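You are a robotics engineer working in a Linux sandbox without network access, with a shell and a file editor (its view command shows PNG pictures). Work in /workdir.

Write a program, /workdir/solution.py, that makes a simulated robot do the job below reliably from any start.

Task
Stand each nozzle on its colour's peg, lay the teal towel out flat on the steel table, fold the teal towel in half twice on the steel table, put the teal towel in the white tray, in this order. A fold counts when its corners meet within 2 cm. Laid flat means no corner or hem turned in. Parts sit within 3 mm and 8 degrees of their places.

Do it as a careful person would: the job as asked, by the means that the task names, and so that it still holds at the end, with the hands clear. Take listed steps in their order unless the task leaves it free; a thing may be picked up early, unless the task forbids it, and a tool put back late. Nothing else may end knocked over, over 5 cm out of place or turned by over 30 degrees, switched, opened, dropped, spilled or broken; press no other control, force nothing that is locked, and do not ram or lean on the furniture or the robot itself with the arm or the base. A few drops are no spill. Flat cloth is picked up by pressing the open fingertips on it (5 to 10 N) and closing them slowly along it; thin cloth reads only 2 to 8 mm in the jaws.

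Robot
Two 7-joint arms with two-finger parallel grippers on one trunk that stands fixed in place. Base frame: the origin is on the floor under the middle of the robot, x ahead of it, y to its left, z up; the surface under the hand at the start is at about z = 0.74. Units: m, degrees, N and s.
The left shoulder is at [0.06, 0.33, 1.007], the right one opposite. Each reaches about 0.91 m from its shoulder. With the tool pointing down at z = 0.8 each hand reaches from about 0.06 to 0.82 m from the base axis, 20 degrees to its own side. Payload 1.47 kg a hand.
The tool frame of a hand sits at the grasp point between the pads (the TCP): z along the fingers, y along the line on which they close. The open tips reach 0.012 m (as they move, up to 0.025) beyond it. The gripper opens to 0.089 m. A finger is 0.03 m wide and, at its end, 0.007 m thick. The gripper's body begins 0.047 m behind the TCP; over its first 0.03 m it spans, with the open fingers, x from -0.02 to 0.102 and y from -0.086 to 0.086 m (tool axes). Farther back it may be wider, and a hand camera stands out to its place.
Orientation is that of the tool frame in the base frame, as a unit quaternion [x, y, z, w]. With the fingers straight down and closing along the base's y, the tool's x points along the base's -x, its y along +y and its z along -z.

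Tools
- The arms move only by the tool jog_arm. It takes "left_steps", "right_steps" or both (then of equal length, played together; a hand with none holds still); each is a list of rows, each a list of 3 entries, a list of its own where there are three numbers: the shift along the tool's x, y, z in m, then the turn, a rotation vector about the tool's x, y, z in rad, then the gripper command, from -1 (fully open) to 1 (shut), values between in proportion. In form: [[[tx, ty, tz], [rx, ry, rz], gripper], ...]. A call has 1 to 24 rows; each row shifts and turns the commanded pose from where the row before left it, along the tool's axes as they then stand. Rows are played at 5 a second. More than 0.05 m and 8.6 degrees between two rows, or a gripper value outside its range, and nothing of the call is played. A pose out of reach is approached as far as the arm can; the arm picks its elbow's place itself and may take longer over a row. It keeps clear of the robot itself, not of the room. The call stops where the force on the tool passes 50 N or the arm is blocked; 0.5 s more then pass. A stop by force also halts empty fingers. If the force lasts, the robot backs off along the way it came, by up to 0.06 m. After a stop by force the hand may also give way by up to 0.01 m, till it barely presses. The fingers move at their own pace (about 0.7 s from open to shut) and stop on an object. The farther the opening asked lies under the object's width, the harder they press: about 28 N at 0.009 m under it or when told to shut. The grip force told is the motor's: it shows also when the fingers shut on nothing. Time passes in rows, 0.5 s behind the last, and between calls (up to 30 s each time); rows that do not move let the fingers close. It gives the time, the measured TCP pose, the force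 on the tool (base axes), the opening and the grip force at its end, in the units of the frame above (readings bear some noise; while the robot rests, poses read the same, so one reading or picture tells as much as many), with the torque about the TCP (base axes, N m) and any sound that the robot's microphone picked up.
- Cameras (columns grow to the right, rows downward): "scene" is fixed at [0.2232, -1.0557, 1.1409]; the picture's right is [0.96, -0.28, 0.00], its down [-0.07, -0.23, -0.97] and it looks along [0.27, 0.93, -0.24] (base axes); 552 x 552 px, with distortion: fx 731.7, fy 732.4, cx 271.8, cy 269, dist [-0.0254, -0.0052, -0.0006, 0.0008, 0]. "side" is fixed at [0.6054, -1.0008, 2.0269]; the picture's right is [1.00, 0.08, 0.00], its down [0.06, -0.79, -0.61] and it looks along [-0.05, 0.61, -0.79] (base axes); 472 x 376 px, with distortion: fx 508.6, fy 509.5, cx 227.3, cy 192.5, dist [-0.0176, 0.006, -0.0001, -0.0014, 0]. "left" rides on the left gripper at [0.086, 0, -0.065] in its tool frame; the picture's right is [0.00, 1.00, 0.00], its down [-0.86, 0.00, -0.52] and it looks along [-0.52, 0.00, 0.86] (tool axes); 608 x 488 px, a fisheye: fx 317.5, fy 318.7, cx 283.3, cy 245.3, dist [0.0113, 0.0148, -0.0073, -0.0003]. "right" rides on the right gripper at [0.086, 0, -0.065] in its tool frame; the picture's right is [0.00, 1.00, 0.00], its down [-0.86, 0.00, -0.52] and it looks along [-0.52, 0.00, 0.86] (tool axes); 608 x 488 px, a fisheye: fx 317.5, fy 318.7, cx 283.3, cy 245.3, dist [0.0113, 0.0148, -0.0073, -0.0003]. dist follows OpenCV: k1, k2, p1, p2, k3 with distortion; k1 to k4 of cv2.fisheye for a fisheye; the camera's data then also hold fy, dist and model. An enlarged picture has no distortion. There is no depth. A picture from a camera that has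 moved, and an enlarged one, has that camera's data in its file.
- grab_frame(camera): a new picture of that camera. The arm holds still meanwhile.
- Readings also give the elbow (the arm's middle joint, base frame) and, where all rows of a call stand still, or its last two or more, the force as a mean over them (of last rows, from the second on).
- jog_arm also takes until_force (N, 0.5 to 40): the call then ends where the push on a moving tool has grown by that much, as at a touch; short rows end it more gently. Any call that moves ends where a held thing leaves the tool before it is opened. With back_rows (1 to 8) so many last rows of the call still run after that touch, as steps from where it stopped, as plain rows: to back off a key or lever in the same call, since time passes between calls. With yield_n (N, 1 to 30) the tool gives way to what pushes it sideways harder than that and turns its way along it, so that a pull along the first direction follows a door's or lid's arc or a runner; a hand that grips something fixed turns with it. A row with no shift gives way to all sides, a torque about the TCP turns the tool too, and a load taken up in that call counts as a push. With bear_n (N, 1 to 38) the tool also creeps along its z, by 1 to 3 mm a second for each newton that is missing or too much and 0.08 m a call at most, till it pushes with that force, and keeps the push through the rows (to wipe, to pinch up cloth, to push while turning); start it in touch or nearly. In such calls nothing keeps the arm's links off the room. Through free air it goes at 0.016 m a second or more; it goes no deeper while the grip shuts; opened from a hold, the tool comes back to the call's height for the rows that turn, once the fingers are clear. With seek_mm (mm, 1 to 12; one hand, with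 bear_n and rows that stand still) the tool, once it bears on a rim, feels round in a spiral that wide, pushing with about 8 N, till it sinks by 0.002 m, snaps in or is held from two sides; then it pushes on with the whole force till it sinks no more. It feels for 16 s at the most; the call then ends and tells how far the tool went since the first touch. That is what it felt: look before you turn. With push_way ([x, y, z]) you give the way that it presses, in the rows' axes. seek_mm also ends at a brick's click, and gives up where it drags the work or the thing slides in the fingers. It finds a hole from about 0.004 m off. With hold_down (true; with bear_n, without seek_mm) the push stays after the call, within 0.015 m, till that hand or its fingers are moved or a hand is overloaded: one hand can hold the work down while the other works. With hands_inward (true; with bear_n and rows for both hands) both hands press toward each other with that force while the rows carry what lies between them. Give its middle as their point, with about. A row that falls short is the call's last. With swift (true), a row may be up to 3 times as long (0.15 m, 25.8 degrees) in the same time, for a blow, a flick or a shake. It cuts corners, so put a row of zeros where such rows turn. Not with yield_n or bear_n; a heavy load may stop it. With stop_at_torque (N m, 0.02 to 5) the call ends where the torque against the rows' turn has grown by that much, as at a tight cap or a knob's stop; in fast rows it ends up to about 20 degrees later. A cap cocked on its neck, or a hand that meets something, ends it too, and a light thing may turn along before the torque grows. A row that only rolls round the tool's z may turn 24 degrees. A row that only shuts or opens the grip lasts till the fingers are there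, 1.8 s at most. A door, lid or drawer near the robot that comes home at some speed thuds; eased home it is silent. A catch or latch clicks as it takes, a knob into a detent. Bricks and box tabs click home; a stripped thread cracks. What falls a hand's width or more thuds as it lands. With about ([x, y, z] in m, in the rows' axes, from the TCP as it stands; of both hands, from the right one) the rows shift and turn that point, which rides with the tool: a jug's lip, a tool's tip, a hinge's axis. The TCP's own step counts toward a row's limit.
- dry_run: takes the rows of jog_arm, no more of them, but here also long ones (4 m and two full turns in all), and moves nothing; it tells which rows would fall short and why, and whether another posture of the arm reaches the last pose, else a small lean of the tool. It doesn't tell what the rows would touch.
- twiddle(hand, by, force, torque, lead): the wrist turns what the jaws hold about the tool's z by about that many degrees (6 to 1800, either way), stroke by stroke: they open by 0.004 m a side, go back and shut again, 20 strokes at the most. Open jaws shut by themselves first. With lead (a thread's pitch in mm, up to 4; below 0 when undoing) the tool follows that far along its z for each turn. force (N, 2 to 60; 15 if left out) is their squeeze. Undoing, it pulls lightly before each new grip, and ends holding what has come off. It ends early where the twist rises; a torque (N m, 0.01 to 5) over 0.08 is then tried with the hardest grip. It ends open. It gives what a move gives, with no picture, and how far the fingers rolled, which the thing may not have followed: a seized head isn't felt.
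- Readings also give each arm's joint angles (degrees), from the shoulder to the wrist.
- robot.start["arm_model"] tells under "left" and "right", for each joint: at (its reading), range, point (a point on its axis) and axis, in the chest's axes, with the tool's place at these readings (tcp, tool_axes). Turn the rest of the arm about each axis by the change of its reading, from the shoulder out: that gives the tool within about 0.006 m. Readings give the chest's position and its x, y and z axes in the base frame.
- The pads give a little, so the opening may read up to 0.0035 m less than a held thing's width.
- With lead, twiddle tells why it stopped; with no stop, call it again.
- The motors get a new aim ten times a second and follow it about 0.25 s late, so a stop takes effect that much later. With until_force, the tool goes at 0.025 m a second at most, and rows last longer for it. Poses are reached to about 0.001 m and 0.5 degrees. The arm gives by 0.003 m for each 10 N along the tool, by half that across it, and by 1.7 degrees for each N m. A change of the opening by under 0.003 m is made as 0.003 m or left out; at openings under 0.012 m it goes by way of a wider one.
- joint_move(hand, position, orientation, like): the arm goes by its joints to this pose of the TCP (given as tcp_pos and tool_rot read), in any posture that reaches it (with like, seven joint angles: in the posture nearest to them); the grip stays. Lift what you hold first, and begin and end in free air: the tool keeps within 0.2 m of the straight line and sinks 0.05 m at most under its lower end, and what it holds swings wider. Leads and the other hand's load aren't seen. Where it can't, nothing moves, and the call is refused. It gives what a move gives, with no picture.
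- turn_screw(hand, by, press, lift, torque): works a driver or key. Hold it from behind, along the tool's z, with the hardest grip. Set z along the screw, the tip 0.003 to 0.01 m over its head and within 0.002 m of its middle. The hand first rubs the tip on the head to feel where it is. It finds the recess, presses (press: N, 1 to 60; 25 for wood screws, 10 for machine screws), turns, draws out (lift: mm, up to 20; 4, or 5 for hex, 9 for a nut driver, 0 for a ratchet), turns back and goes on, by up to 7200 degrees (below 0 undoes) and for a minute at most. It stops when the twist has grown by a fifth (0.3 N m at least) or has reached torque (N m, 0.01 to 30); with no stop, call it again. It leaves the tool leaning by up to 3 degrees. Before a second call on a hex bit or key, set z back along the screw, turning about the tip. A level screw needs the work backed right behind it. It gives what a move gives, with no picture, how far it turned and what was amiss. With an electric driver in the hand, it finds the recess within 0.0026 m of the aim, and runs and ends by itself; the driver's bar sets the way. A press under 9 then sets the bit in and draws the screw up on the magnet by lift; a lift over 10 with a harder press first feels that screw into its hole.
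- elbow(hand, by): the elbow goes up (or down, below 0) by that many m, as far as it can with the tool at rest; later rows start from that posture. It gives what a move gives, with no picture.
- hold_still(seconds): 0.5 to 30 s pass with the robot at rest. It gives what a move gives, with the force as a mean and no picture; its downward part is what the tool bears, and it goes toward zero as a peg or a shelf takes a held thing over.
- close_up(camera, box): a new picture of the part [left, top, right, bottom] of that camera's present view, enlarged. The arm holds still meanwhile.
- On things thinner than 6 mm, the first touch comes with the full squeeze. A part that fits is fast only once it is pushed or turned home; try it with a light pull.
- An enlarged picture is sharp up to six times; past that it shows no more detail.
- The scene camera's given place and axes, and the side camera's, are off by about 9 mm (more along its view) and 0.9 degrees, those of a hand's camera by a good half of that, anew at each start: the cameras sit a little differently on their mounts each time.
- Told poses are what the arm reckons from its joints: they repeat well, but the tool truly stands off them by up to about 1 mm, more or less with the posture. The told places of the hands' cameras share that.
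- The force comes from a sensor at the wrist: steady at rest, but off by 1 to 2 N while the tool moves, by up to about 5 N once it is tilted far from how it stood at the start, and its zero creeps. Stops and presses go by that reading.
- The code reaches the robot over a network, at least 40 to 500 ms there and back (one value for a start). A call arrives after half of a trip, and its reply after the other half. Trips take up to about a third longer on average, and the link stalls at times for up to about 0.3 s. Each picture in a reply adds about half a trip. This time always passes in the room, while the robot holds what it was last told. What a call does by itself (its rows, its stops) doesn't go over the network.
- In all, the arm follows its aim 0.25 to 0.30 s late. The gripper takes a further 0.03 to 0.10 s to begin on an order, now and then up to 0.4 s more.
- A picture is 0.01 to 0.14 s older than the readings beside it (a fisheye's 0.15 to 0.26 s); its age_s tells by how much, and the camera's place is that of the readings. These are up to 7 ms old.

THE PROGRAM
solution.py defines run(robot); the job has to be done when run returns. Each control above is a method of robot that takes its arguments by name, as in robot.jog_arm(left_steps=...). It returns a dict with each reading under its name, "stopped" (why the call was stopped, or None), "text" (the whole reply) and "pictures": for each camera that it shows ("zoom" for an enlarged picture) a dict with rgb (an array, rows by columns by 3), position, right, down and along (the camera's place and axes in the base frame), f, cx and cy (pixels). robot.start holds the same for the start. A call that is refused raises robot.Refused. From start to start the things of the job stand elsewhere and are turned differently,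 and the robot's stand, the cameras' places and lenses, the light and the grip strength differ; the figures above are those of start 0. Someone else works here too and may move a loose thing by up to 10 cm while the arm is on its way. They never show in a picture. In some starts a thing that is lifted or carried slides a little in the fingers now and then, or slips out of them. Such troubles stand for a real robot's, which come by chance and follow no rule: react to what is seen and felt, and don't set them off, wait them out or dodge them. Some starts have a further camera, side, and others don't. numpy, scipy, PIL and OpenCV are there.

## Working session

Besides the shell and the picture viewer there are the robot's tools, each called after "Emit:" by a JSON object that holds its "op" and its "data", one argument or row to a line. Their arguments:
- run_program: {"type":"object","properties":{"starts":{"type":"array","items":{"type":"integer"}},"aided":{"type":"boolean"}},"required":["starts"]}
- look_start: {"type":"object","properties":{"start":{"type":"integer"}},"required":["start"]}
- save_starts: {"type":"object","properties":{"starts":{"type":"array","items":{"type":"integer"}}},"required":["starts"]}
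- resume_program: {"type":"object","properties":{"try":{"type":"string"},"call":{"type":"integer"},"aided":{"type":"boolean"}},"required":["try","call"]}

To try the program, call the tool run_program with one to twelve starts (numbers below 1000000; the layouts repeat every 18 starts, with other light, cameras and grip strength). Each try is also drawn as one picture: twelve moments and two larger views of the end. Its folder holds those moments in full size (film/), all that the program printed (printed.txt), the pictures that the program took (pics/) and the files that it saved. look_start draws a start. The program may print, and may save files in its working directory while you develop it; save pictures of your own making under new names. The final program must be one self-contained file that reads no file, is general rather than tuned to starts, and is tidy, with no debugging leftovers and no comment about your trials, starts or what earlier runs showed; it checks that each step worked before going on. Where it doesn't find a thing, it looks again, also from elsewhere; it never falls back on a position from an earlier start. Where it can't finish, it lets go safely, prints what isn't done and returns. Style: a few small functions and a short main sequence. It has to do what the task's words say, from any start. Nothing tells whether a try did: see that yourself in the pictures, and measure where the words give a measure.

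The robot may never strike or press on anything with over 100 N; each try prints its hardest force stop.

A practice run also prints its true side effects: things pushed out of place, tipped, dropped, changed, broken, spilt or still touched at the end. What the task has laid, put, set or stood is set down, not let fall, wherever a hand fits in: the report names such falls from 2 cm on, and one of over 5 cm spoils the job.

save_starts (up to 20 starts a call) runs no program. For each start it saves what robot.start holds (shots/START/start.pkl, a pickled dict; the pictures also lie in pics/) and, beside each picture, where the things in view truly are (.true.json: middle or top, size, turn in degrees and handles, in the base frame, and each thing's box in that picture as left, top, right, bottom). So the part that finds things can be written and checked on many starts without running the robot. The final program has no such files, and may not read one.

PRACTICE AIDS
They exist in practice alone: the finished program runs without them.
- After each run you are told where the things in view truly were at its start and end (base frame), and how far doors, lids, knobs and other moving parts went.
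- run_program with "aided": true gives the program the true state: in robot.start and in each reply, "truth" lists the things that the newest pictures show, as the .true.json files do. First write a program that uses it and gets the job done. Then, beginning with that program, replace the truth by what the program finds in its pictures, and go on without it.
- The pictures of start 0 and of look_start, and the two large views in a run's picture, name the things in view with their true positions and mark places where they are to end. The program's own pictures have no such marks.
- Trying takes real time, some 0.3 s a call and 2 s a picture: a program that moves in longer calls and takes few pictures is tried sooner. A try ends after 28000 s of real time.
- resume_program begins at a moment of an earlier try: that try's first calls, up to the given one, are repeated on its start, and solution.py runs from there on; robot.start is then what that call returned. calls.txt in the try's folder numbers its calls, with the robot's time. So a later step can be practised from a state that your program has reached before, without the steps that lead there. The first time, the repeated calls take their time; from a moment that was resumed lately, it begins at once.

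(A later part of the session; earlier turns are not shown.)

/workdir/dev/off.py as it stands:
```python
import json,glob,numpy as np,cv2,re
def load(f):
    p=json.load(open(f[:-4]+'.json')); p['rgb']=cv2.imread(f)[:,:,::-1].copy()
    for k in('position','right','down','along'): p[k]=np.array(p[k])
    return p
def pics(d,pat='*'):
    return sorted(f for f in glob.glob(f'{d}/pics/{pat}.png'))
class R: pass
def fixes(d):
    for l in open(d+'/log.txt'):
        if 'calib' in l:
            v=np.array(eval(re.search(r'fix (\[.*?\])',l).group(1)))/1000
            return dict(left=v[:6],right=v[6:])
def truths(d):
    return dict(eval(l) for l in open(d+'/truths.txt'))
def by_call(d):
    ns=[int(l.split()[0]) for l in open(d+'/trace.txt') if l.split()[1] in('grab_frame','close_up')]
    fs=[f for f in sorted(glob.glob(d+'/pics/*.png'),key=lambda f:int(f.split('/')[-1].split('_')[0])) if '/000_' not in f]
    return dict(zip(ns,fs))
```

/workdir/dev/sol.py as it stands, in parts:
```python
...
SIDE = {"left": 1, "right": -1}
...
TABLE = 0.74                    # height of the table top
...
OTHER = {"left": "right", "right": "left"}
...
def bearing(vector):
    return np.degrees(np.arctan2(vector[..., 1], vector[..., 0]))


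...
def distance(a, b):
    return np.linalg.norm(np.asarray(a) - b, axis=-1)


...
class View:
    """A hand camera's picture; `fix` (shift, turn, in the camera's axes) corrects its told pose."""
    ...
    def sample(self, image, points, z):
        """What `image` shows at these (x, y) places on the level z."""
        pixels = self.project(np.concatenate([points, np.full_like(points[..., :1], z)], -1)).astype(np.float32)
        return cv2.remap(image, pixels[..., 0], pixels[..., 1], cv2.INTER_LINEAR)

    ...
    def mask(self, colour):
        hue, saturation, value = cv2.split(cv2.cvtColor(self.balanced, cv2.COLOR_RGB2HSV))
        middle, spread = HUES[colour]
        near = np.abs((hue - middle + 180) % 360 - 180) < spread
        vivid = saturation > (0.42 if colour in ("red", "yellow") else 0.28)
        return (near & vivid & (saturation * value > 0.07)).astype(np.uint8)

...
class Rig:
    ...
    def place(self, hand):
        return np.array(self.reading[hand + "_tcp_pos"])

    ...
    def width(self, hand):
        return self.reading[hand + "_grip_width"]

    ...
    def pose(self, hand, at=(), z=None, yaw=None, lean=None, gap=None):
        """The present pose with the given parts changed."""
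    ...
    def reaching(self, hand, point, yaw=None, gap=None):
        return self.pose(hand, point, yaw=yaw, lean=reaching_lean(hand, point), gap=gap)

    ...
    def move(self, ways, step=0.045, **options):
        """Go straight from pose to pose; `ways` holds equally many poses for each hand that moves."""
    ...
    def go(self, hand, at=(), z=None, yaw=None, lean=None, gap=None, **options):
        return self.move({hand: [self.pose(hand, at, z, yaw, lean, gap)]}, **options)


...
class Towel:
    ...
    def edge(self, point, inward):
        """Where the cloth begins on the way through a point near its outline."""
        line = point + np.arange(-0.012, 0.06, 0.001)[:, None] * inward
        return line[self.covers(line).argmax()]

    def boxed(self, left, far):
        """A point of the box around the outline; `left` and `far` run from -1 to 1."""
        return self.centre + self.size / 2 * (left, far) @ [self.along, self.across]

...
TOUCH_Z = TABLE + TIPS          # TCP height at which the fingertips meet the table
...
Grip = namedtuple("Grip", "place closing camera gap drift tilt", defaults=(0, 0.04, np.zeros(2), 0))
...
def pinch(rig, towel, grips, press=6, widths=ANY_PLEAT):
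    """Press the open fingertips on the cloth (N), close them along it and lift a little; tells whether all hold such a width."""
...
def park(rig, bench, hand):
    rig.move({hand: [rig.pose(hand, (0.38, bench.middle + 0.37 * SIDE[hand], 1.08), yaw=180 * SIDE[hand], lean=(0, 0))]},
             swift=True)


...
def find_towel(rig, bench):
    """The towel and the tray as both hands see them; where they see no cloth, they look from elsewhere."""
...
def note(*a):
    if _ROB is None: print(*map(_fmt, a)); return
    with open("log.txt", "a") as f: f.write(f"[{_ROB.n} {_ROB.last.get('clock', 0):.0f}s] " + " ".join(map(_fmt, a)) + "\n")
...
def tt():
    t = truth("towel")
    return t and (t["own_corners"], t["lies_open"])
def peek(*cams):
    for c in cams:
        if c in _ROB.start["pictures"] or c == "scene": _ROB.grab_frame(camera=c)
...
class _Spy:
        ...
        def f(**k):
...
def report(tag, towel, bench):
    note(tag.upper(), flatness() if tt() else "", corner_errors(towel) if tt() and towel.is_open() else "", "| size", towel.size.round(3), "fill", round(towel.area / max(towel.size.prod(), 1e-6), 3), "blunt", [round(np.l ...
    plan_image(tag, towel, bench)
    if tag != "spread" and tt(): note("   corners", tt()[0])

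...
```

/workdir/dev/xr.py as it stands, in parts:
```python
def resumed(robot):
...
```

View /workdir/pics/v.png

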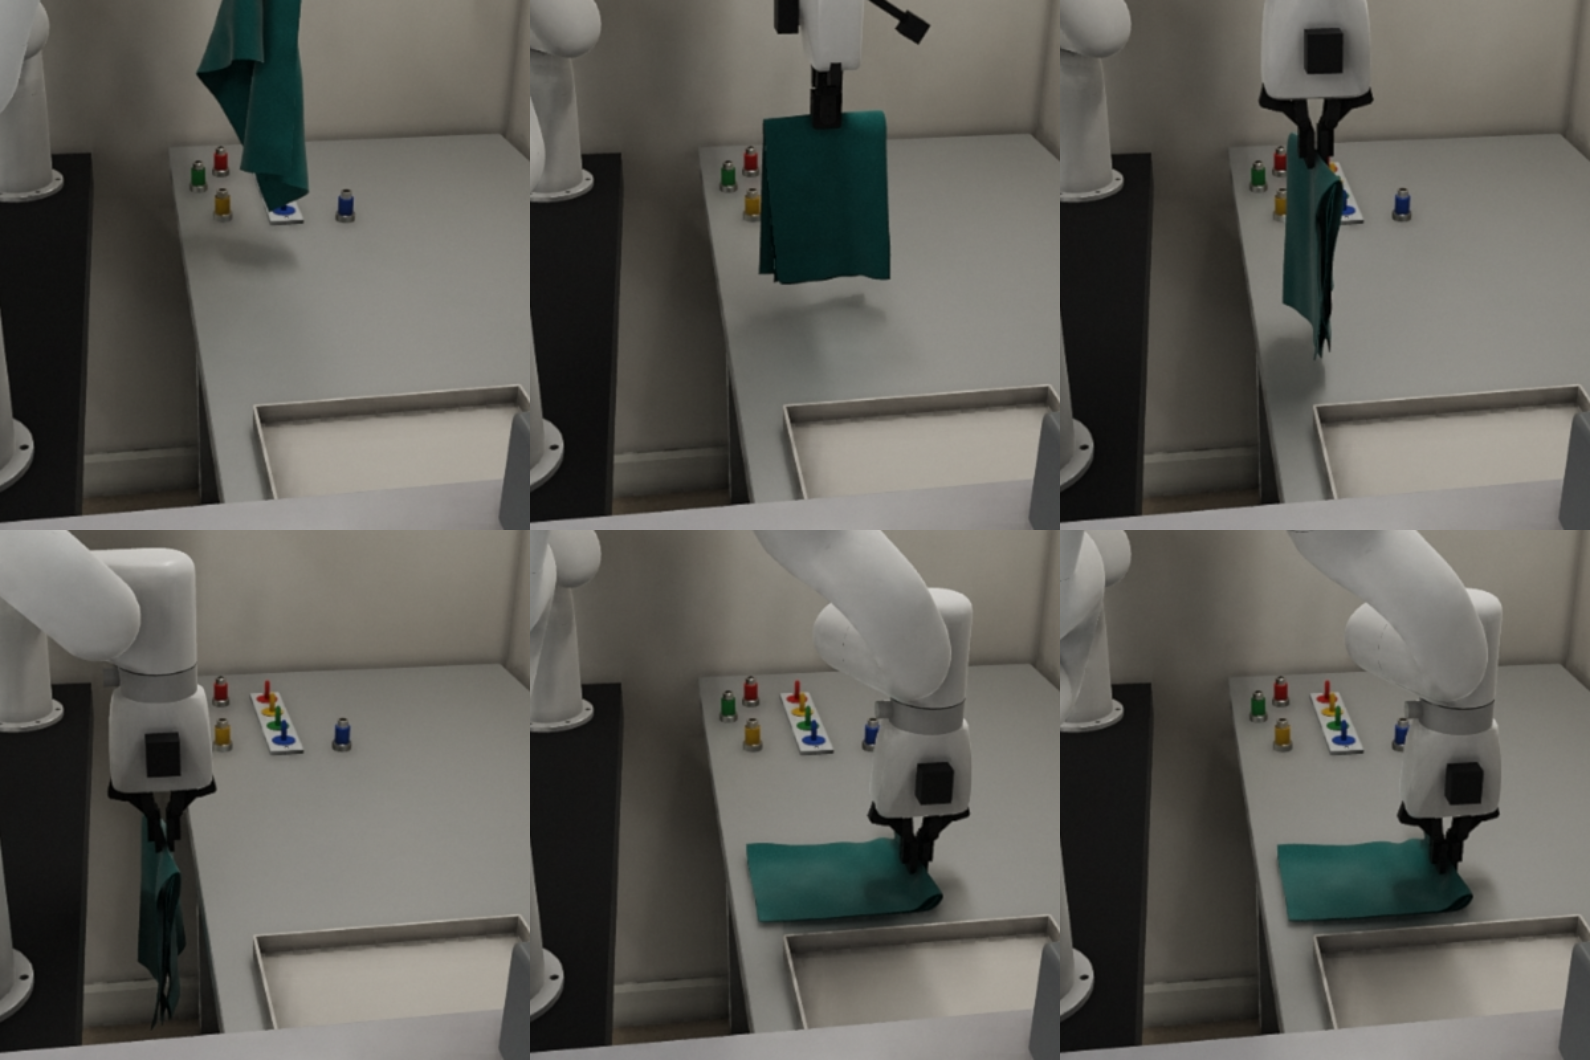

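```bash
cd /workdir/dev; ls old old2 old3 old4; for d in old old2 old3 old4; do for f in $d/p8*; do echo "=== $f"; grep -A1 "^def " $f | cut -c1-170; done; done; cat xr.py jobs.py x3.py x4.py
```

```text
old:
p0_head.py
p1_view.py
p2_rig.py
p3_survey.py
p4_nozzles.py
p5_see.py
p6_010.py
p6_cloth.py
p7_010.py
p7_spread.py
p8_010.py
p8_fold.py

old2:
dbg.py
p0_head.py
p1_view.py
p2_rig.py
p3_survey.py
p4_nozzles.py
p5_see.py
p6_cloth.py
p7_spread.py
p8_fold.py
p9_main.py

old3:
dbg.py
p0_head.py
p1_view.py
p2_rig.py
p3_survey.py
p4_nozzles.py
p5_see.py
p6_cloth.py
p7_spread.py
p8_fold.py
p9_main.py

old4:
dbg.py
p0_head.py
p1_view.py
p2_rig.py
p3_survey.py
p4_nozzles.py
p5_see.py
p6_cloth.py
p7_spread.py
p8_fold.py
p9_main.py
=== old/p8_010.py
def turn_over(rig, ends):
    """Carry the pinched hem over in a low arc to {hand: (place, turn of the hand, outward)} and put it down."""
--
def fold_lengthwise(rig, bench, towel):
    """Lay the far corners on the near ones."""
--
def fold_across(rig, bench, towel):
    """Lay the strip's right end on its left end."""
--
def look_at_tray(rig, bench):
    rig.go("right", (bench.front + 0.11, bench.middle - 0.27, 1.04), yaw=-180, lean=(20, 0), swift=True)
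--
def slide_tray(rig, tray, shift, turn):
    """Take the tray by the middle of its left rim and slide it; tells whether the rim was gripped."""
--
def make_room(rig, bench):
    """Slide the tray aside if it stands where the towel is to lie; gives the (shift, turn) that undoes it."""
--
def put_in_tray(rig, bench, towel):
    """Take the packet by its fold, and lay it in the tray."""
=== old/p8_fold.py
def turn_over(rig, ends):
    """Carry the pinched hem over in a low arc to {hand: (place, turn of the hand, outward)} and put it down."""
--
def fold_lengthwise(rig, bench, towel):
    """Lay the far corners on the near ones."""
--
def fold_across(rig, bench, towel):
    """Lay the strip's right end on its left end."""
--
def look_at_tray(rig, bench):
    rig.go("right", (bench.front + 0.11, bench.middle - 0.27, 1.04), yaw=-180, lean=(20, 0), swift=True)
--
def slide_tray(rig, tray, shift, turn):
    """Take the tray by the middle of its left rim and slide it; tells whether the rim was gripped."""
--
def make_room(rig, bench):
    """Slide the tray aside if it stands where the towel is to lie; gives the (shift, turn) that undoes it."""
--
def put_in_tray(rig, bench, towel):
    """Take the packet by its fold, and lay it in the tray."""
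=== old2/p8_fold.py
def ridge_track(rig, hand, start, way, yaw, stations):
    """Poses that draw a pinched ridge along `way`, through (travel, height, lean of the hand ahead) stations."""
--
def fold_along(rig, bench, starts, way, yaw, stations):
    """Lift the pinched ridge, take it to {hand: start}, draw it down there and let go of it."""
--
def fold_lengthwise(rig, bench, tray, towel):
    """Bring the long hems together, with the fold toward the robot."""
--
def fold_across(rig, bench, tray, towel):
    """Bring the strip's ends together, with the fold toward the tray."""
--
def measures(towel, length, width, slack):
    return np.abs(towel.size - [length, width]).max() < slack and towel.area > 0.88 * towel.size.prod()
--
def fold_twice(rig, bench, towel):
    """Fold the flat towel, checking its outline after each fold; gives the packet, or None if a fold went wrong."""
--
def draw_into_tray(rig, bench, tray, towel):
    """Scoop up the packet's fold and draw the packet low over the rim, so that its layers stay stacked."""
--
def put_in_tray(rig, bench, towel):
    park(rig, bench, "left")
=== old3/p8_fold.py
def ridge_track(rig, hand, start, way, yaw, stations):
    """Poses that draw a pinched ridge along `way`, through (travel, height, lean of the hand ahead) stations."""
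--
def fold_along(rig, bench, starts, way, yaw, stations):
    """Lift the pinched ridge, take it to {hand: start}, draw it down there and let go of it."""
--
def fold_lengthwise(rig, bench, tray, towel):
    """Bring the long hems together, with the fold toward the robot."""
--
def fold_across(rig, bench, tray, towel):
    """Bring the strip's ends together, with the fold toward the tray."""
--
def measures(towel, length, width, slack):
    return np.abs(towel.size - [length, width]).max() < slack and towel.area > 0.88 * towel.size.prod()
--
def fold_twice(rig, bench, towel):
    """Fold the flat towel, checking its outline after each fold; gives the packet, or None if a fold went wrong."""
--
def draw_into_tray(rig, bench, tray, towel):
    """Scoop up the packet's fold and draw the packet low over the rim, so that its layers stay stacked."""
--
def put_in_tray(rig, bench, towel):
    park(rig, bench, "left")
=== old4/p8_fold.py
def ridge_track(rig, hand, start, way, yaw, stations):
    """Poses that draw a pinched ridge along `way`, through (travel, height, lean of the hand ahead) stations."""
--
def fold_along(rig, bench, starts, way, yaw, stations):
    """Lift the pinched ridge, take it to {hand: start}, draw it down there and let go of it."""
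--
def fold_lengthwise(rig, bench, tray, towel, attempt):
    """Bring the long hems together, with the fold toward the robot."""
--
def fold_across(rig, bench, tray, towel, attempt):
    """Bring the strip's ends together, with the fold toward the tray."""
--
def measures(towel, length, width, slack):
    return np.abs(towel.size - [length, width]).max() < slack and towel.area > 0.88 * towel.size.prod()
--
def fold_twice(rig, bench, towel):
    """Fold the flat towel, checking its outline after each fold; gives the packet, or None if a fold went wrong."""
--
def draw_into_tray(rig, bench, tray, towel):
    """Scoop up the packet's fold and draw the packet low over the rim, so that its layers stay stacked."""
--
def put_in_tray(rig, bench, towel):
    park(rig, bench, "left")

def resumed(robot):
    import json
    job = json.load(open("/tmp/jobs.json"))[ticket()]; s = job.pop("state")
    VARIANT.update(job); note("JOB", job)
    robot.start.setdefault("arm_model", s["model"])
    robot.start.setdefault("chest position", [0.0, 0.0, 1.0071])
    robot.start["pictures"] = s["cams"]
    rig = Rig(robot)
    rig.fix = {h: np.array(v) for h, v in s["fix"].items()}
    bench = Bench.__new__(Bench)
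    pegs = np.array(s["pegs"]).reshape(4, 2)
    bench.pegs, bench.rack = dict(zip(COLOURS, pegs)), pegs.mean(0)
    bench.front, bench.middle = bench.rack[0] - 0.142, pegs[:, 1].min() - 0.058 - LENGTH / 2
    bench.tray_moved = np.array(s["moved"])
    rig.wall = bench.wall = bench.rack[1] + 0.245
    return rig, bench, job

def rel(tag, rig, hand="right", cams=("scene",)):
    peek(*cams)
    if tt():
        c = np.array(tt()[0]); D = np.linalg.norm(c[:, None] - c[None], axis=-1)
        note(tag, f"max {D.max()*1000:.0f}", str(((c - rig.place(hand)) * 1000).round().astype(int).tolist()).replace(" ", ""), "w", rig.width(hand))
"""jobs.py 'python list of dicts with run=...' : queue for resumed experiments"""
import sys,re,pickle,json,shutil,numpy as np
from off import *
st=pickle.load(open('/workdir/shots/0/start.pkl','rb'))
model=json.loads(json.dumps(st['arm_model'],default=lambda a:np.asarray(a).tolist()))
jobs=eval(sys.argv[1])
for j in jobs:
    d='/workdir/runs/'+j['run']; log=open(d+'/log.txt').read()
    j['state']=dict(model=model,fix={h:v.tolist() for h,v in fixes(d).items()},pegs=eval(re.search(r'pegs (\[.*?\])',log).group(1)),
        cams={h:{k:v for k,v in json.load(open(pics(d,'*'+h)[0][:-4]+'.json')).items() if k in('cx','cy')} for h in('left','right')},
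        moved=next((eval(l.split()[-1]) for l in log.split('\n') if ' rim ' in l),[0.,0.]))
json.dump(jobs,open('/tmp/jobs.json','w')); shutil.rmtree('/tmp/tickets',ignore_errors=True); print(len(jobs),'jobs')

def trial(rig, place, closing, gap, press, style):
    hand = "right"
    grip = Grip(place, closing, gap=gap)
    rig.move({hand: [grip_pose(rig, hand, grip, TOUCH_Z + 0.06)]}, swift=True)
    rig.go(hand, z=TOUCH_Z + 0.02)
    wanted = rig.force(hand)[2] + press
    rig.go(hand, z=TOUCH_Z - 0.002, until_force=12)
    f = [rig.force(hand)[2]]
    for _ in range(2):
        rig.go(hand, z=rig.aim[hand][2] - np.clip(0.0005 * (wanted - rig.force(hand)[2]), -0.002, 0.005))
        f.append(rig.force(hand)[2])
    tips = lambda g: np.sqrt(0.059 ** 2 - (g / 2 - 0.0075) ** 2)
    z0 = rig.aim[hand][2] - tips(gap)
    if style == "steps": gaps = np.linspace(gap, 0, 7)[1:]
    if style == "smooth": gaps = np.linspace(gap, 0, 13)[1:]
    if style == "jump": gaps = [*np.linspace(gap, 0.018, 6)[1:], 0]
    wig = 0.0006 * (style != "steps")
    stroke = [rig.pose(hand, rig.aim[hand][:2] + wig * (i % 2) * heading(closing + 90), z0 + tips(g), gap=g) for i, g in enumerate(gaps)]
    back = [rig.pose(hand)]
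    t = _ROB.last["clock"]
    rig.move({hand: stroke + stroke[-1:]})
    g = lambda: (rig.width(hand), _ROB.last[hand + "_grasp_force"])
    out = [g(), rig.force(hand)[2], round(_ROB.last["clock"] - t, 1)]
    rig.go(hand, z=rig.aim[hand][2] + 0.02, step=0.01); out.append(g())
    rig.go(hand, z=rig.aim[hand][2] + 0.01, step=0.01); out.append(g())
    note("TRIAL", gap, press, style, f, out)
    return stroke, back

def run(robot):
    rig, bench, J = resumed(robot)
    towel, tray = find_towel(rig, bench); report("fold1", towel, bench)
    park(rig, bench, "left")
    middle = np.mean([towel.edge(towel.boxed(side, 0), -side * towel.along) for side in (1, -1)], 0)
    for along, off, gap, press, style in J["trials"]:
        stroke, back = trial(rig, middle + along * towel.along - off * towel.across, bearing(towel.along), gap, press, style)
        rel("  up", rig)
        rig.move({"right": stroke[::-1][::2] + back})
        let_go(rig, ["right"], gap)
    towel, tray = find_towel(rig, bench); report("fold1", towel, bench)

def run(robot):
    rig, bench, J = resumed(robot)
    towel, tray = find_towel(rig, bench); report("fold1", towel, bench)
    fold_across(rig, bench, tray, towel, J.get("attempt", 0))
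    packet, tray = find_towel(rig, bench); report("fold2", packet, bench)
    note("result", packet.measures(*PACKET), put_in_tray(rig, bench, packet))
    put_tray_back(rig, bench)
    withdraw(rig, bench)
```

```bash
cd /workdir/dev; sed -n 1,60p old/p8_fold.py; cd ../runs; grep -l "FOLD2\|fold2" */log.txt | head -40 | tr '\n' ' '; echo; grep -h -i "fold2" 00*/log.txt 01[0-6]*/log.txt | cut -c1-260 | head -30
```

```text
# ---------------------------------------------------------------- folding

def turn_over(rig, ends):
    """Carry the pinched hem over in a low arc to {hand: (place, turn of the hand, outward)} and put it down."""
    ways = {hand: [] for hand in ends}
    for hand, (place, turn, _) in ends.items():
        start = rig.aim[hand]
        for cos, sin in heading(np.linspace(0, 180, 16)[2:]):
            share = (1 - cos) / 2
            z = TOUCH_Z + 0.007 + 0.36 * distance(start[:2], place) * sin
            ways[hand].append(rig.reaching(hand, (*(start[:2] + share * (place - start[:2])), z), yaw=start[3] + share * turn))
    rig.move(ways)
    if not all(holds(rig, hand) for hand in ends):
        return False
    zoom(ends)  #D
    if VARIANT["release"] == "wipe":  #D
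        rig.move({hand: [rig.pose(hand, gap=0.014)] for hand in ends})
        rig.move({hand: [rig.pose(hand, place + 0.035 * outward)] for hand, (place, _, outward) in ends.items()}, step=0.01)
        let_go(rig, ends, 0.014)
    else:  #D
        let_go(rig, ends)  #D
    return True


def fold_lengthwise(rig, bench, towel):
    """Lay the far corners on the near ones."""
    for _ in range(3):
        grips, ends = {}, {}
        for hand, side in SIDE.items():
            from_far, from_near = (-unit(side * towel.along + far * towel.across) for far in (1, -1))
            grips[hand] = corner_grip(towel.corner(side, 1), from_far, -45 * side)
            ends[hand] = (towel.corner(side, -1) + VARIANT["land"] * from_near, -90 * side, -from_near)
        ZOOM[0] = "left"  #D
        if pinch(rig, towel, grips):
            return turn_over(rig, ends)
        ZOOM[0] = False  #D
        towel = Towel(look_down(rig, bench))
        report("refold1", towel, bench)  #D
    return False


def fold_across(rig, bench, towel):
    """Lay the strip's right end on its left end."""
    park(rig, bench, "left")
    right, left = (towel.centre + way * towel.size[0] / 2 * towel.along for way in (-1, 1))
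    ZOOM[0] = "right"  #D
    return (pinch(rig, towel, {"right": corner_grip(right, towel.along, 0)})
            and turn_over(rig, {"right": (left - VARIANT["land"] * towel.along, 0, towel.along)}))


# ---------------------------------------------------------------- the tray

def look_at_tray(rig, bench):
    rig.go("right", (bench.front + 0.11, bench.middle - 0.27, 1.04), yaw=-180, lean=(20, 0), swift=True)
    tray = Tray(rig.look("right"))
    note("tray", tray.score, tray.centre, tray.turn, truth("tray"))  #D
    return tray


def slide_tray(rig, tray, shift, turn):
011_start41/log.txt 011_start42/log.txt 011_start48/log.txt 012_start48/log.txt 014_start48/log.txt 015_start48/log.txt 016_start48/log.txt 017_start48/log.txt 019_start38/log.txt 025_start55/log.txt 025_start56/log.txt 025_start59/log.txt 026_start54/log.txt 026_start57/log.txt 026_start63/log.txt 026_start64/log.txt 026_start65/log.txt 026_start67/log.txt 027_start63/log.txt 028_start63/log.txt 029_start63/log.txt 030_start63/log.txt 031_start63/log.txt 032_start63/log.txt 033_start63/log.txt 034_start67/log.txt 038_start67/log.txt 039_start72/log.txt 039_start74/log.txt 039_start75/log.txt 039_start76/log.txt 039_start77/log.txt 039_start78/log.txt 039_start79/log.txt 039_start81/log.txt 039_start82/log.txt 040_start102/log.txt 040_start105/log.txt 040_start94/log.txt 040_start99/log.txt 
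[512 993s] FOLD2 sides 80 11 | 47 60 | 54 55 z[2, 6, 1, 3] open 0.28 | size [0.214,0.15] fill 0.903 blunt [48,10,7,12] flaws [13,7,39,6]
[400 640s] FOLD2 sides 59 42 | 67 27 | 51 48 z[26, 1, 12, 1] open 0.2 | size [0.207,0.108] fill 0.895 blunt [19,9,9,6] flaws [15,24,6,6]
[256 432s] FOLD2 sides 34 18 | 28 42 | 50 31 z[36, 29, 8, 1] open 0.28 | size [0.209,0.155] fill 0.891 blunt [7,33,3,18] flaws [21,4,4,53,34]
[49 454s] FOLD2 sides 40 4 | 31 30 | 28 35 z[1, 1, 1, 2] open 0.27 | size [0.198,0.15] fill 0.95 blunt [7,14,12,3] flaws [10,4,7,15]
[35 451s] FOLD2 sides 25 31 | 30 30 | 22 44 z[1, 8, 16, 26] open 0.26 | size [0.191,0.141] fill 0.947 blunt [7,3,1,13] flaws [21,15,6,8]
[35 439s] FOLD2 sides 8 54 | 82 24 | 74 32 z[1, 1, 3, 1] open 0.27 | size [0.194,0.166] fill 0.865 blunt [5,30,4,31] flaws [22,8,21,19,27]
[42 440s] FOLD2 sides 10 6 | 385 384 | 387 382 z[1, 1, 6, 1] open 0.5 | size [0.392,0.138] fill 0.986 blunt [4,2,9,2] flaws [13,32,9,9]
```

```bash
cd /workdir/runs; for d in 040_start99 040_start103 040_start105 040_start94; do echo $d; grep -n "FOLD1" $d/log.txt | cut -c1-200; n=$(grep FOLD1 $d/log.txt | head -1 | sed 's/^\[\([0-9]*\) .*/\1/'); sed -n "$((n-2)),$((n+2))p" $d/calls.txt | cut -c1-150; done; head -3 040_start99/calls.txt; cat ../dev/build.py ../dev/off.py
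```

```text
040_start99
51:[125 237s] FOLD1 sides 2 5 | 395 396 | 394 397 z[1, 3, 4, 1] open 0.51  | size [0.394,0.141] fill 0.966 blunt  flaws [11,8,8,6]
123 237.3 s jog_arm
124 237.9 s grab_frame
125 238.6 s grab_frame
126 241.4 s jog_arm
127 244.2 s jog_arm
040_start103
50:[122 225s] FOLD1 sides 5 7 | 393 395 | 390 398 z[1, 2, 2, 1] open 0.52  | size [0.392,0.14] fill 0.973 blunt  flaws [5,6,9,22]
120 225.1 s jog_arm
121 225.6 s grab_frame
122 226.1 s grab_frame
123 229.3 s jog_arm
124 232.0 s jog_arm
040_start105
55:[133 249s] FOLD1 sides 12 5 | 391 391 | 392 390 z[1, 1, 14, 12] open 0.5  | size [0.398,0.138] fill 0.952 blunt  flaws [9,14,9,19]
131 248.9 s jog_arm
132 249.3 s grab_frame
133 249.9 s grab_frame
134 252.7 s jog_arm
135 255.3 s jog_arm
040_start94
84:[196 371s] FOLD1 sides 3 1 | 386 387 | 388 385 z[3, 1, 20, 21] open 0.5  | size [0.397,0.139] fill 0.963 blunt  flaws [5,9,26,15]
194 370.8 s jog_arm
195 371.3 s grab_frame
196 372.0 s grab_frame
197 374.8 s jog_arm
198 377.0 s jog_arm
1 1.2 s jog_arm
2 3.3 s joint_move
3 6.2 s jog_arm
import sys, glob, re
final = '--final' in sys.argv
extra = [a for a in sys.argv[1:] if a.endswith('.py')]
src = ''.join(open(f).read() for f in sorted(glob.glob('/workdir/dev/p[0-9]*.py')))
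if final:
    src = ''.join(l for l in src.splitlines(True) if not l.rstrip().endswith('#D')).rstrip() + '\n'
else:
    src += ''.join('\n' + open(f).read() for f in extra)
    if 'def run(' not in src: src += '\ndef run(robot): pass\n'
    src += '\n' + open('/workdir/dev/dbg.py').read()
    open('/workdir/dev/sol.py', 'w').write(src)
if '--lib' not in sys.argv: open('/workdir/solution.py', 'w').write(src)
compile(src, 's', 'exec')
import json,glob,numpy as np,cv2,re
def load(f):
    p=json.load(open(f[:-4]+'.json')); p['rgb']=cv2.imread(f)[:,:,::-1].copy()
    for k in('position','right','down','along'): p[k]=np.array(p[k])
    return p
def pics(d,pat='*'):
    return sorted(f for f in glob.glob(f'{d}/pics/{pat}.png'))
class R: pass
def fixes(d):
    for l in open(d+'/log.txt'):
        if 'calib' in l:
            v=np.array(eval(re.search(r'fix (\[.*?\])',l).group(1)))/1000
            return dict(left=v[:6],right=v[6:])
def truths(d):
    return dict(eval(l) for l in open(d+'/truths.txt'))
def by_call(d):
    ns=[int(l.split()[0]) for l in open(d+'/trace.txt') if l.split()[1] in('grab_frame','close_up')]
    fs=[f for f in sorted(glob.glob(d+'/pics/*.png'),key=lambda f:int(f.split('/')[-1].split('_')[0])) if '/000_' not in f]
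    return dict(zip(ns,fs))
```

```bash
cd /workdir/dev; cat > x6.py <<'E'

def where(tag, rig, hand, cams=("scene",)):
    peek(*cams)
    c = np.array(tt()[0]); D = np.linalg.norm(c[:, None] - c[None], axis=-1)
    note("X", tag, f"max {D.max()*1000:.0f}", str(((c - [*ORIGIN, TABLE]) * 1000).round().astype(int).tolist()).replace(" ", ""), "w", rig.width(hand), "hand", ((rig.place(hand) - [*ORIGIN, TOUCH_Z]) * 1000).round())

def run(robot):
    global ORIGIN
    rig, bench, J = resumed(robot)
    towel, tray = find_towel(rig, bench); report("fold1", towel, bench)
    hand = J.get("hand", "right"); side = SIDE[hand]
    inward = -side * towel.along
    start, end = (towel.edge(towel.boxed(s, 0), -s * towel.along) for s in (side, -side))
    ORIGIN = end
    d, gap = J.get("d", 0.02), J.get("gap", 0.03)
    park(rig, bench, OTHER[hand])
    grip = Grip(start + (d - gap / 2) * inward, bearing(inward), 0, gap, gap / 2 * inward)
    for _ in range(3):
        if pinch(rig, towel, {hand: grip}, J.get("press", 8)): break
    else: return
    where("pinched", rig, hand, ("scene", hand))
    a, b = rig.aim[hand][:2].copy(), end - J.get("land", d) * inward
    half = distance(a, b) / 2
    def path(ratio, power, low):
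        u = np.linspace(-1, 1, 21)
        if power == 2: u = -np.cos(np.linspace(0, np.pi, 21))
        h = ratio * half * (1 - np.abs(u) ** power) ** (1 / power)
        return [rig.reaching(hand, (*(a + (b - a) * (1 + s) / 2), TOUCH_Z + low + z * (1 - low / half))) for s, z in zip(u, h)]
    for i, (ratio, power, low) in enumerate(J["paths"]):
        way = path(ratio, power, low)
        rig.move({hand: way[:11]}); where(f"top {ratio} {power}", rig, hand)
        rig.move({hand: way[11:17]}); where("  near", rig, hand)
        rig.move({hand: way[17:]}); where("  laid", rig, hand)
        if i < len(J["paths"]) - 1:
            rig.move({hand: path(0.9, 1.2, 0.015)[::-1]}); where("  back", rig, hand)
    rig.go(hand, z=TOUCH_Z + 0.008)
    rig.go(hand, gap=0.017); where("opened", rig, hand)
    at = rig.aim[hand][:2]
    rig.move({hand: [rig.pose(hand, at + 0.03 * inward, TOUCH_Z + 0.012), rig.pose(hand, at + 0.04 * inward, TOUCH_Z + 0.09)]}, step=0.015)
    where("free", rig, hand)
    packet, tray = find_towel(rig, bench); report("fold2", packet, bench)
E
python build.py xr.py x6.py && python jobs.py '[dict(run="040_start99",paths=[(0.95,1.1,0.015),(0.6,2,0.015),(0.85,1.5,0.015)])]'
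```

```text
1 jobs
```

Emit:
{"op": "resume_program", "data": {
  "try": "040_start99",
  "call": 123,
  "aided": true
}}

```text
start 99: the program ran to its end; ended at 297 s after 42 calls; force stops 0; side effects: dr tray was pushed out of place; picture: runs/041_start99/film.png
truly, at the start (base frame, m): red flow nozzle middle [0.368, 0.346, 0.762], turned 87.0 degrees; yellow flow nozzle middle [0.353, 0.177, 0.762], turned 102.0 degrees; green flow nozzle middle [0.327, 0.288, 0.762], turned -72.0 degrees; blue flow nozzle middle [0.525, 0.152, 0.762], turned 106.0 degrees; teal towel middle [0.513, -0.079, 0.759], its own corners [[0.466, -0.067, 0.741], [0.412, -0.176, 0.741], [0.498, -0.184, 0.741], [0.535, -0.035, 0.81]], 28% lying open; steel table top [0.585, -0.05, 0.74], turned -90.0 degrees; white tray top [0.465, -0.365, 0.744], turned -90.0 degrees; white tray middle [0.465, -0.365, 0.752], turned -90.0 degrees
truly, at the end (base frame, m): red flow nozzle middle [0.368, 0.346, 0.762], turned 87.0 degrees; yellow flow nozzle middle [0.353, 0.177, 0.762], turned 102.0 degrees; green flow nozzle middle [0.327, 0.288, 0.762], turned -72.0 degrees; blue flow nozzle middle [0.521, 0.157, 0.762], turned 105.0 degrees; teal towel middle [0.406, 0.041, 0.746], its own corners [[0.416, -0.028, 0.749], [0.363, 0.158, 0.752], [0.359, 0.148, 0.744], [0.364, 0.153, 0.741]], 28% lying open; steel table top [0.585, -0.05, 0.74], turned -90.0 degrees; white tray top [0.465, -0.43, 0.744], turned -90.0 degrees; white tray middle [0.465, -0.43, 0.752], turned -90.0 degrees; bench multimeter range knob middle [0.479, -0.638, 0.949], turned to 0.0 degrees (shut 0.0, open 180.0)
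truly, parts that move: bench multimeter range knob turns from 0 (shut) to 180 (open) degrees: 0 at the start, 0 to 0 on the way, 0 at the end
```

```bash
cd /workdir/runs/041_start99; cut -c1-200 log.txt; cd ../../dev; cat > sc.py <<'E'
"""sc.py RUN [first] [count] [x0 y0 size]: scene pictures of a run"""
import cv2,numpy as np,glob,sys
d=glob.glob('/workdir/runs/'+sys.argv[1])[0]
fs=sorted(glob.glob(d+'/pics/*_scene.png'))
a=int(sys.argv[2]) if len(sys.argv)>2 else 0; n=int(sys.argv[3]) if len(sys.argv)>3 else 20
x0,y0,s=map(int,sys.argv[4:7]) if len(sys.argv)>4 else (120,140,300)
fs=fs[a:][:n]; print([f.split('/')[-1][:3] for f in fs])
cols=4 if len(fs)>6 else 3; w=1560//cols
ims=[cv2.putText(cv2.resize(np.clip(cv2.imread(f)[y0:y0+s,x0:x0+s]*1.5,0,255).astype(np.uint8),(w,w),interpolation=cv2.INTER_CUBIC),f.split('/')[-1][:3],(3,20),0,.7,(0,0,255),2) for f in fs]
ims+=[ims[0]*0]*(-len(ims)%cols)
cv2.imwrite('/workdir/pics/v.png',np.vstack([np.hstack(ims[i:i+cols]) for i in range(0,len(ims),cols)]))
E
python sc.py '041*' -14 12
```

```text
[0 237s] JOB {run:040_start99 paths:[[0.95,1.1,0.015],[0.6,2,0.015],[0.85,1.5,0.015]]}
[3 238s] FOLD1 sides 2 5 | 395 396 | 394 397 z[1, 3, 4, 1] open 0.51  | size [0.394,0.143] fill 0.957 blunt  flaws [6,6,10,5]
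[3 238s]    corners [[0.345,-0.276,0.741],[0.344,-0.277,0.743],[0.343,0.118,0.744],[0.346,0.12,0.741]]
[6 244s]   changed right 0.028
[8 248s]   press [[[0.407,-0.271,0.764,-180.32,0.0,0.0,0.03],8.1]]
[9 250s]   closed [[0.002,[-0.1,-1.3,7.8]]]
[10 251s]   lifted [0.002]
[12 251s] X pinched max 394 [[-66,-392,1],[-46,-389,3],[-67,-1,4],[-64,2,1]] w 0.002 hand [-4.0,-372.0,19.0]
[14 255s] X top 0.95 1.1 max 283 [[-58,-208,23],[-33,-226,165],[-67,-1,4],[-64,2,1]] w 0.002 hand [-2.0,-195.0,168.0]
[16 258s] X   near max 204 [[-58,-200,6],[-32,-122,84],[-67,1,4],[-63,4,1]] w 0.002 hand [-2.0,-90.0,86.0]
[18 260s] X   laid max 165 [[-59,-153,6],[-42,-45,8],[-65,9,4],[-61,12,1]] w 0.002 hand [-2.0,-19.0,15.0]
[20 265s] X   back max 392 [[10,-239,7],[-48,-385,1],[-63,2,4],[-60,7,1]] w 0.002 hand [-3.0,-372.0,15.0]
[22 269s] X top 0.6 2 max 254 [[6,-234,2],[-36,-224,101],[-63,2,4],[-60,8,1]] w 0.002 hand [-2.0,-195.0,112.0]
[24 271s] X   near max 202 [[4,-180,13],[-36,-82,61],[-62,6,4],[-58,12,1]] w 0.002 hand [-2.0,-54.0,71.0]
[26 273s] X   laid max 197 [[1,-175,4],[-42,-46,8],[-62,8,4],[-57,13,1]] w 0.002 hand [-2.0,-20.0,15.0]
[28 278s] X   back max 392 [[11,-237,5],[-47,-389,1],[-61,-2,4],[-57,3,1]] w 0.002 hand [-3.0,-373.0,15.0]
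[30 282s] X top 0.85 1.5 max 268 [[8,-228,4],[-36,-224,141],[-61,-2,4],[-57,3,1]] w 0.002 hand [-2.0,-196.0,152.0]
[32 284s] X   near max 203 [[8,-188,5],[-35,-120,95],[-61,-2,4],[-57,4,1]] w 0.002 hand [-1.0,-91.0,104.0]
[34 286s] X   laid max 198 [[-1,-177,5],[-42,-45,8],[-57,9,4],[-52,14,1]] w 0.002 hand [-2.0,-20.0,15.0]
[37 288s] X opened max 198 [[-1,-179,4],[-50,-27,37],[-58,7,4],[-54,12,1]] w 0.0168 hand [-2.0,-20.0,8.0]
[39 291s] X free max 193 [[7,-143,9],[-46,43,12],[-50,33,4],[-45,38,1]] w 0.0168 hand [-2.0,20.0,90.0]
[42 296s] FOLD2 sides 193 8 | 13 188 | 185 12 z[9, 12, 4, 1] open 0.28  | size [0.215,0.161] fill 0.824 blunt  flaws [21,20,24,15,10]
[42 296s]    corners [[0.416,-0.028,0.749],[0.363,0.158,0.752],[0.359,0.148,0.744],[0.364,0.153,0.741]]
['166', '169', '171', '173', '175', '177', '179', '181', '183', '185', '187', '189']
```

View /workdir/pics/v.png

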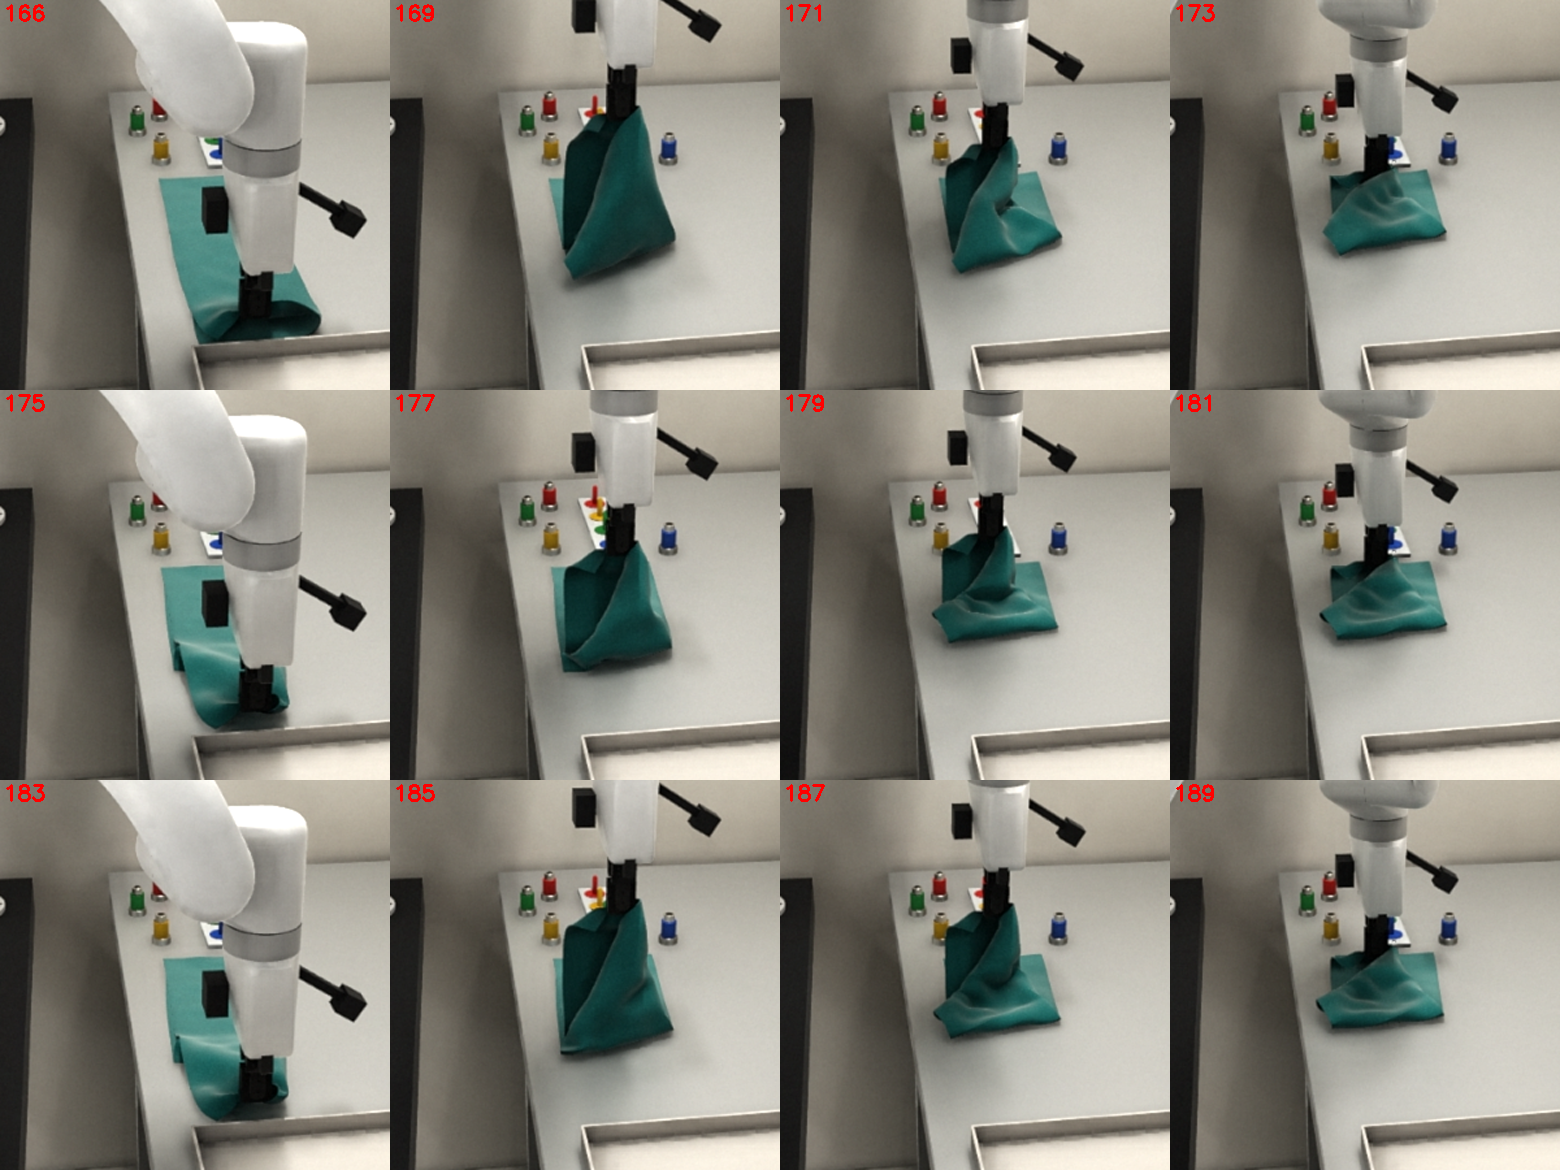

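```bash
cd /workdir/dev; cat > t28.py <<'E'
"""t28.py RUN:n ... : large top views of packets with true corners"""
import sys,cv2,numpy as np,glob
from off import *
import sol
ims=[]
for a in sys.argv[1:]:
    r,ns=a.split(':'); d=glob.glob('/workdir/runs/'+r+'*')[0]; fx=fixes(d); T=truths(d); P=by_call(d)
    for n in map(int,ns.split(',')):
        f=P[n]; hand=f.split('_')[-1][:-4]; v=sol.View(load(f),fx[hand])
        t=[x for x in T[n] if 'towel' in x['name']][0]; c=np.array(t['centre'][:2])
        g=c+np.stack(np.meshgrid(np.linspace(.14,-.14,500),np.linspace(.14,-.14,500),indexing='ij'),-1)
        z=np.array(t['own_corners'])[:,2].mean()
        im=v.sample(v.balanced,g,z); m=v.sample(v.mask('teal'),g,z)>0
        im=np.clip(im*150/np.median(im[m][:,1]),0,255).astype(np.uint8)[:,:,::-1].copy()
        for i,k in enumerate(t['own_corners']):
            p=tuple(int(round(u)) for u in ((g[0,0]-k[:2])/.28*499)[::-1]); cv2.circle(im,p,2,(0,0,255),-1); cv2.putText(im,f'{i}',p,0,.5,(0,0,255),1)
        cv2.putText(im,f'{r} {n}',(3,20),0,.7,(0,0,255),2); ims.append(im)
ims+=[ims[0]*0]*(-len(ims)%3)
cv2.imwrite('/workdir/pics/v.png',np.vstack([np.hstack(ims[i:i+3]) for i in range(0,len(ims),3)]))
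E
python t28.py 039_start76:201,218 039_start72:258,275 039_start78:287,304 039_start79:239,255 039_start81:204
```

```text
(no output)
```

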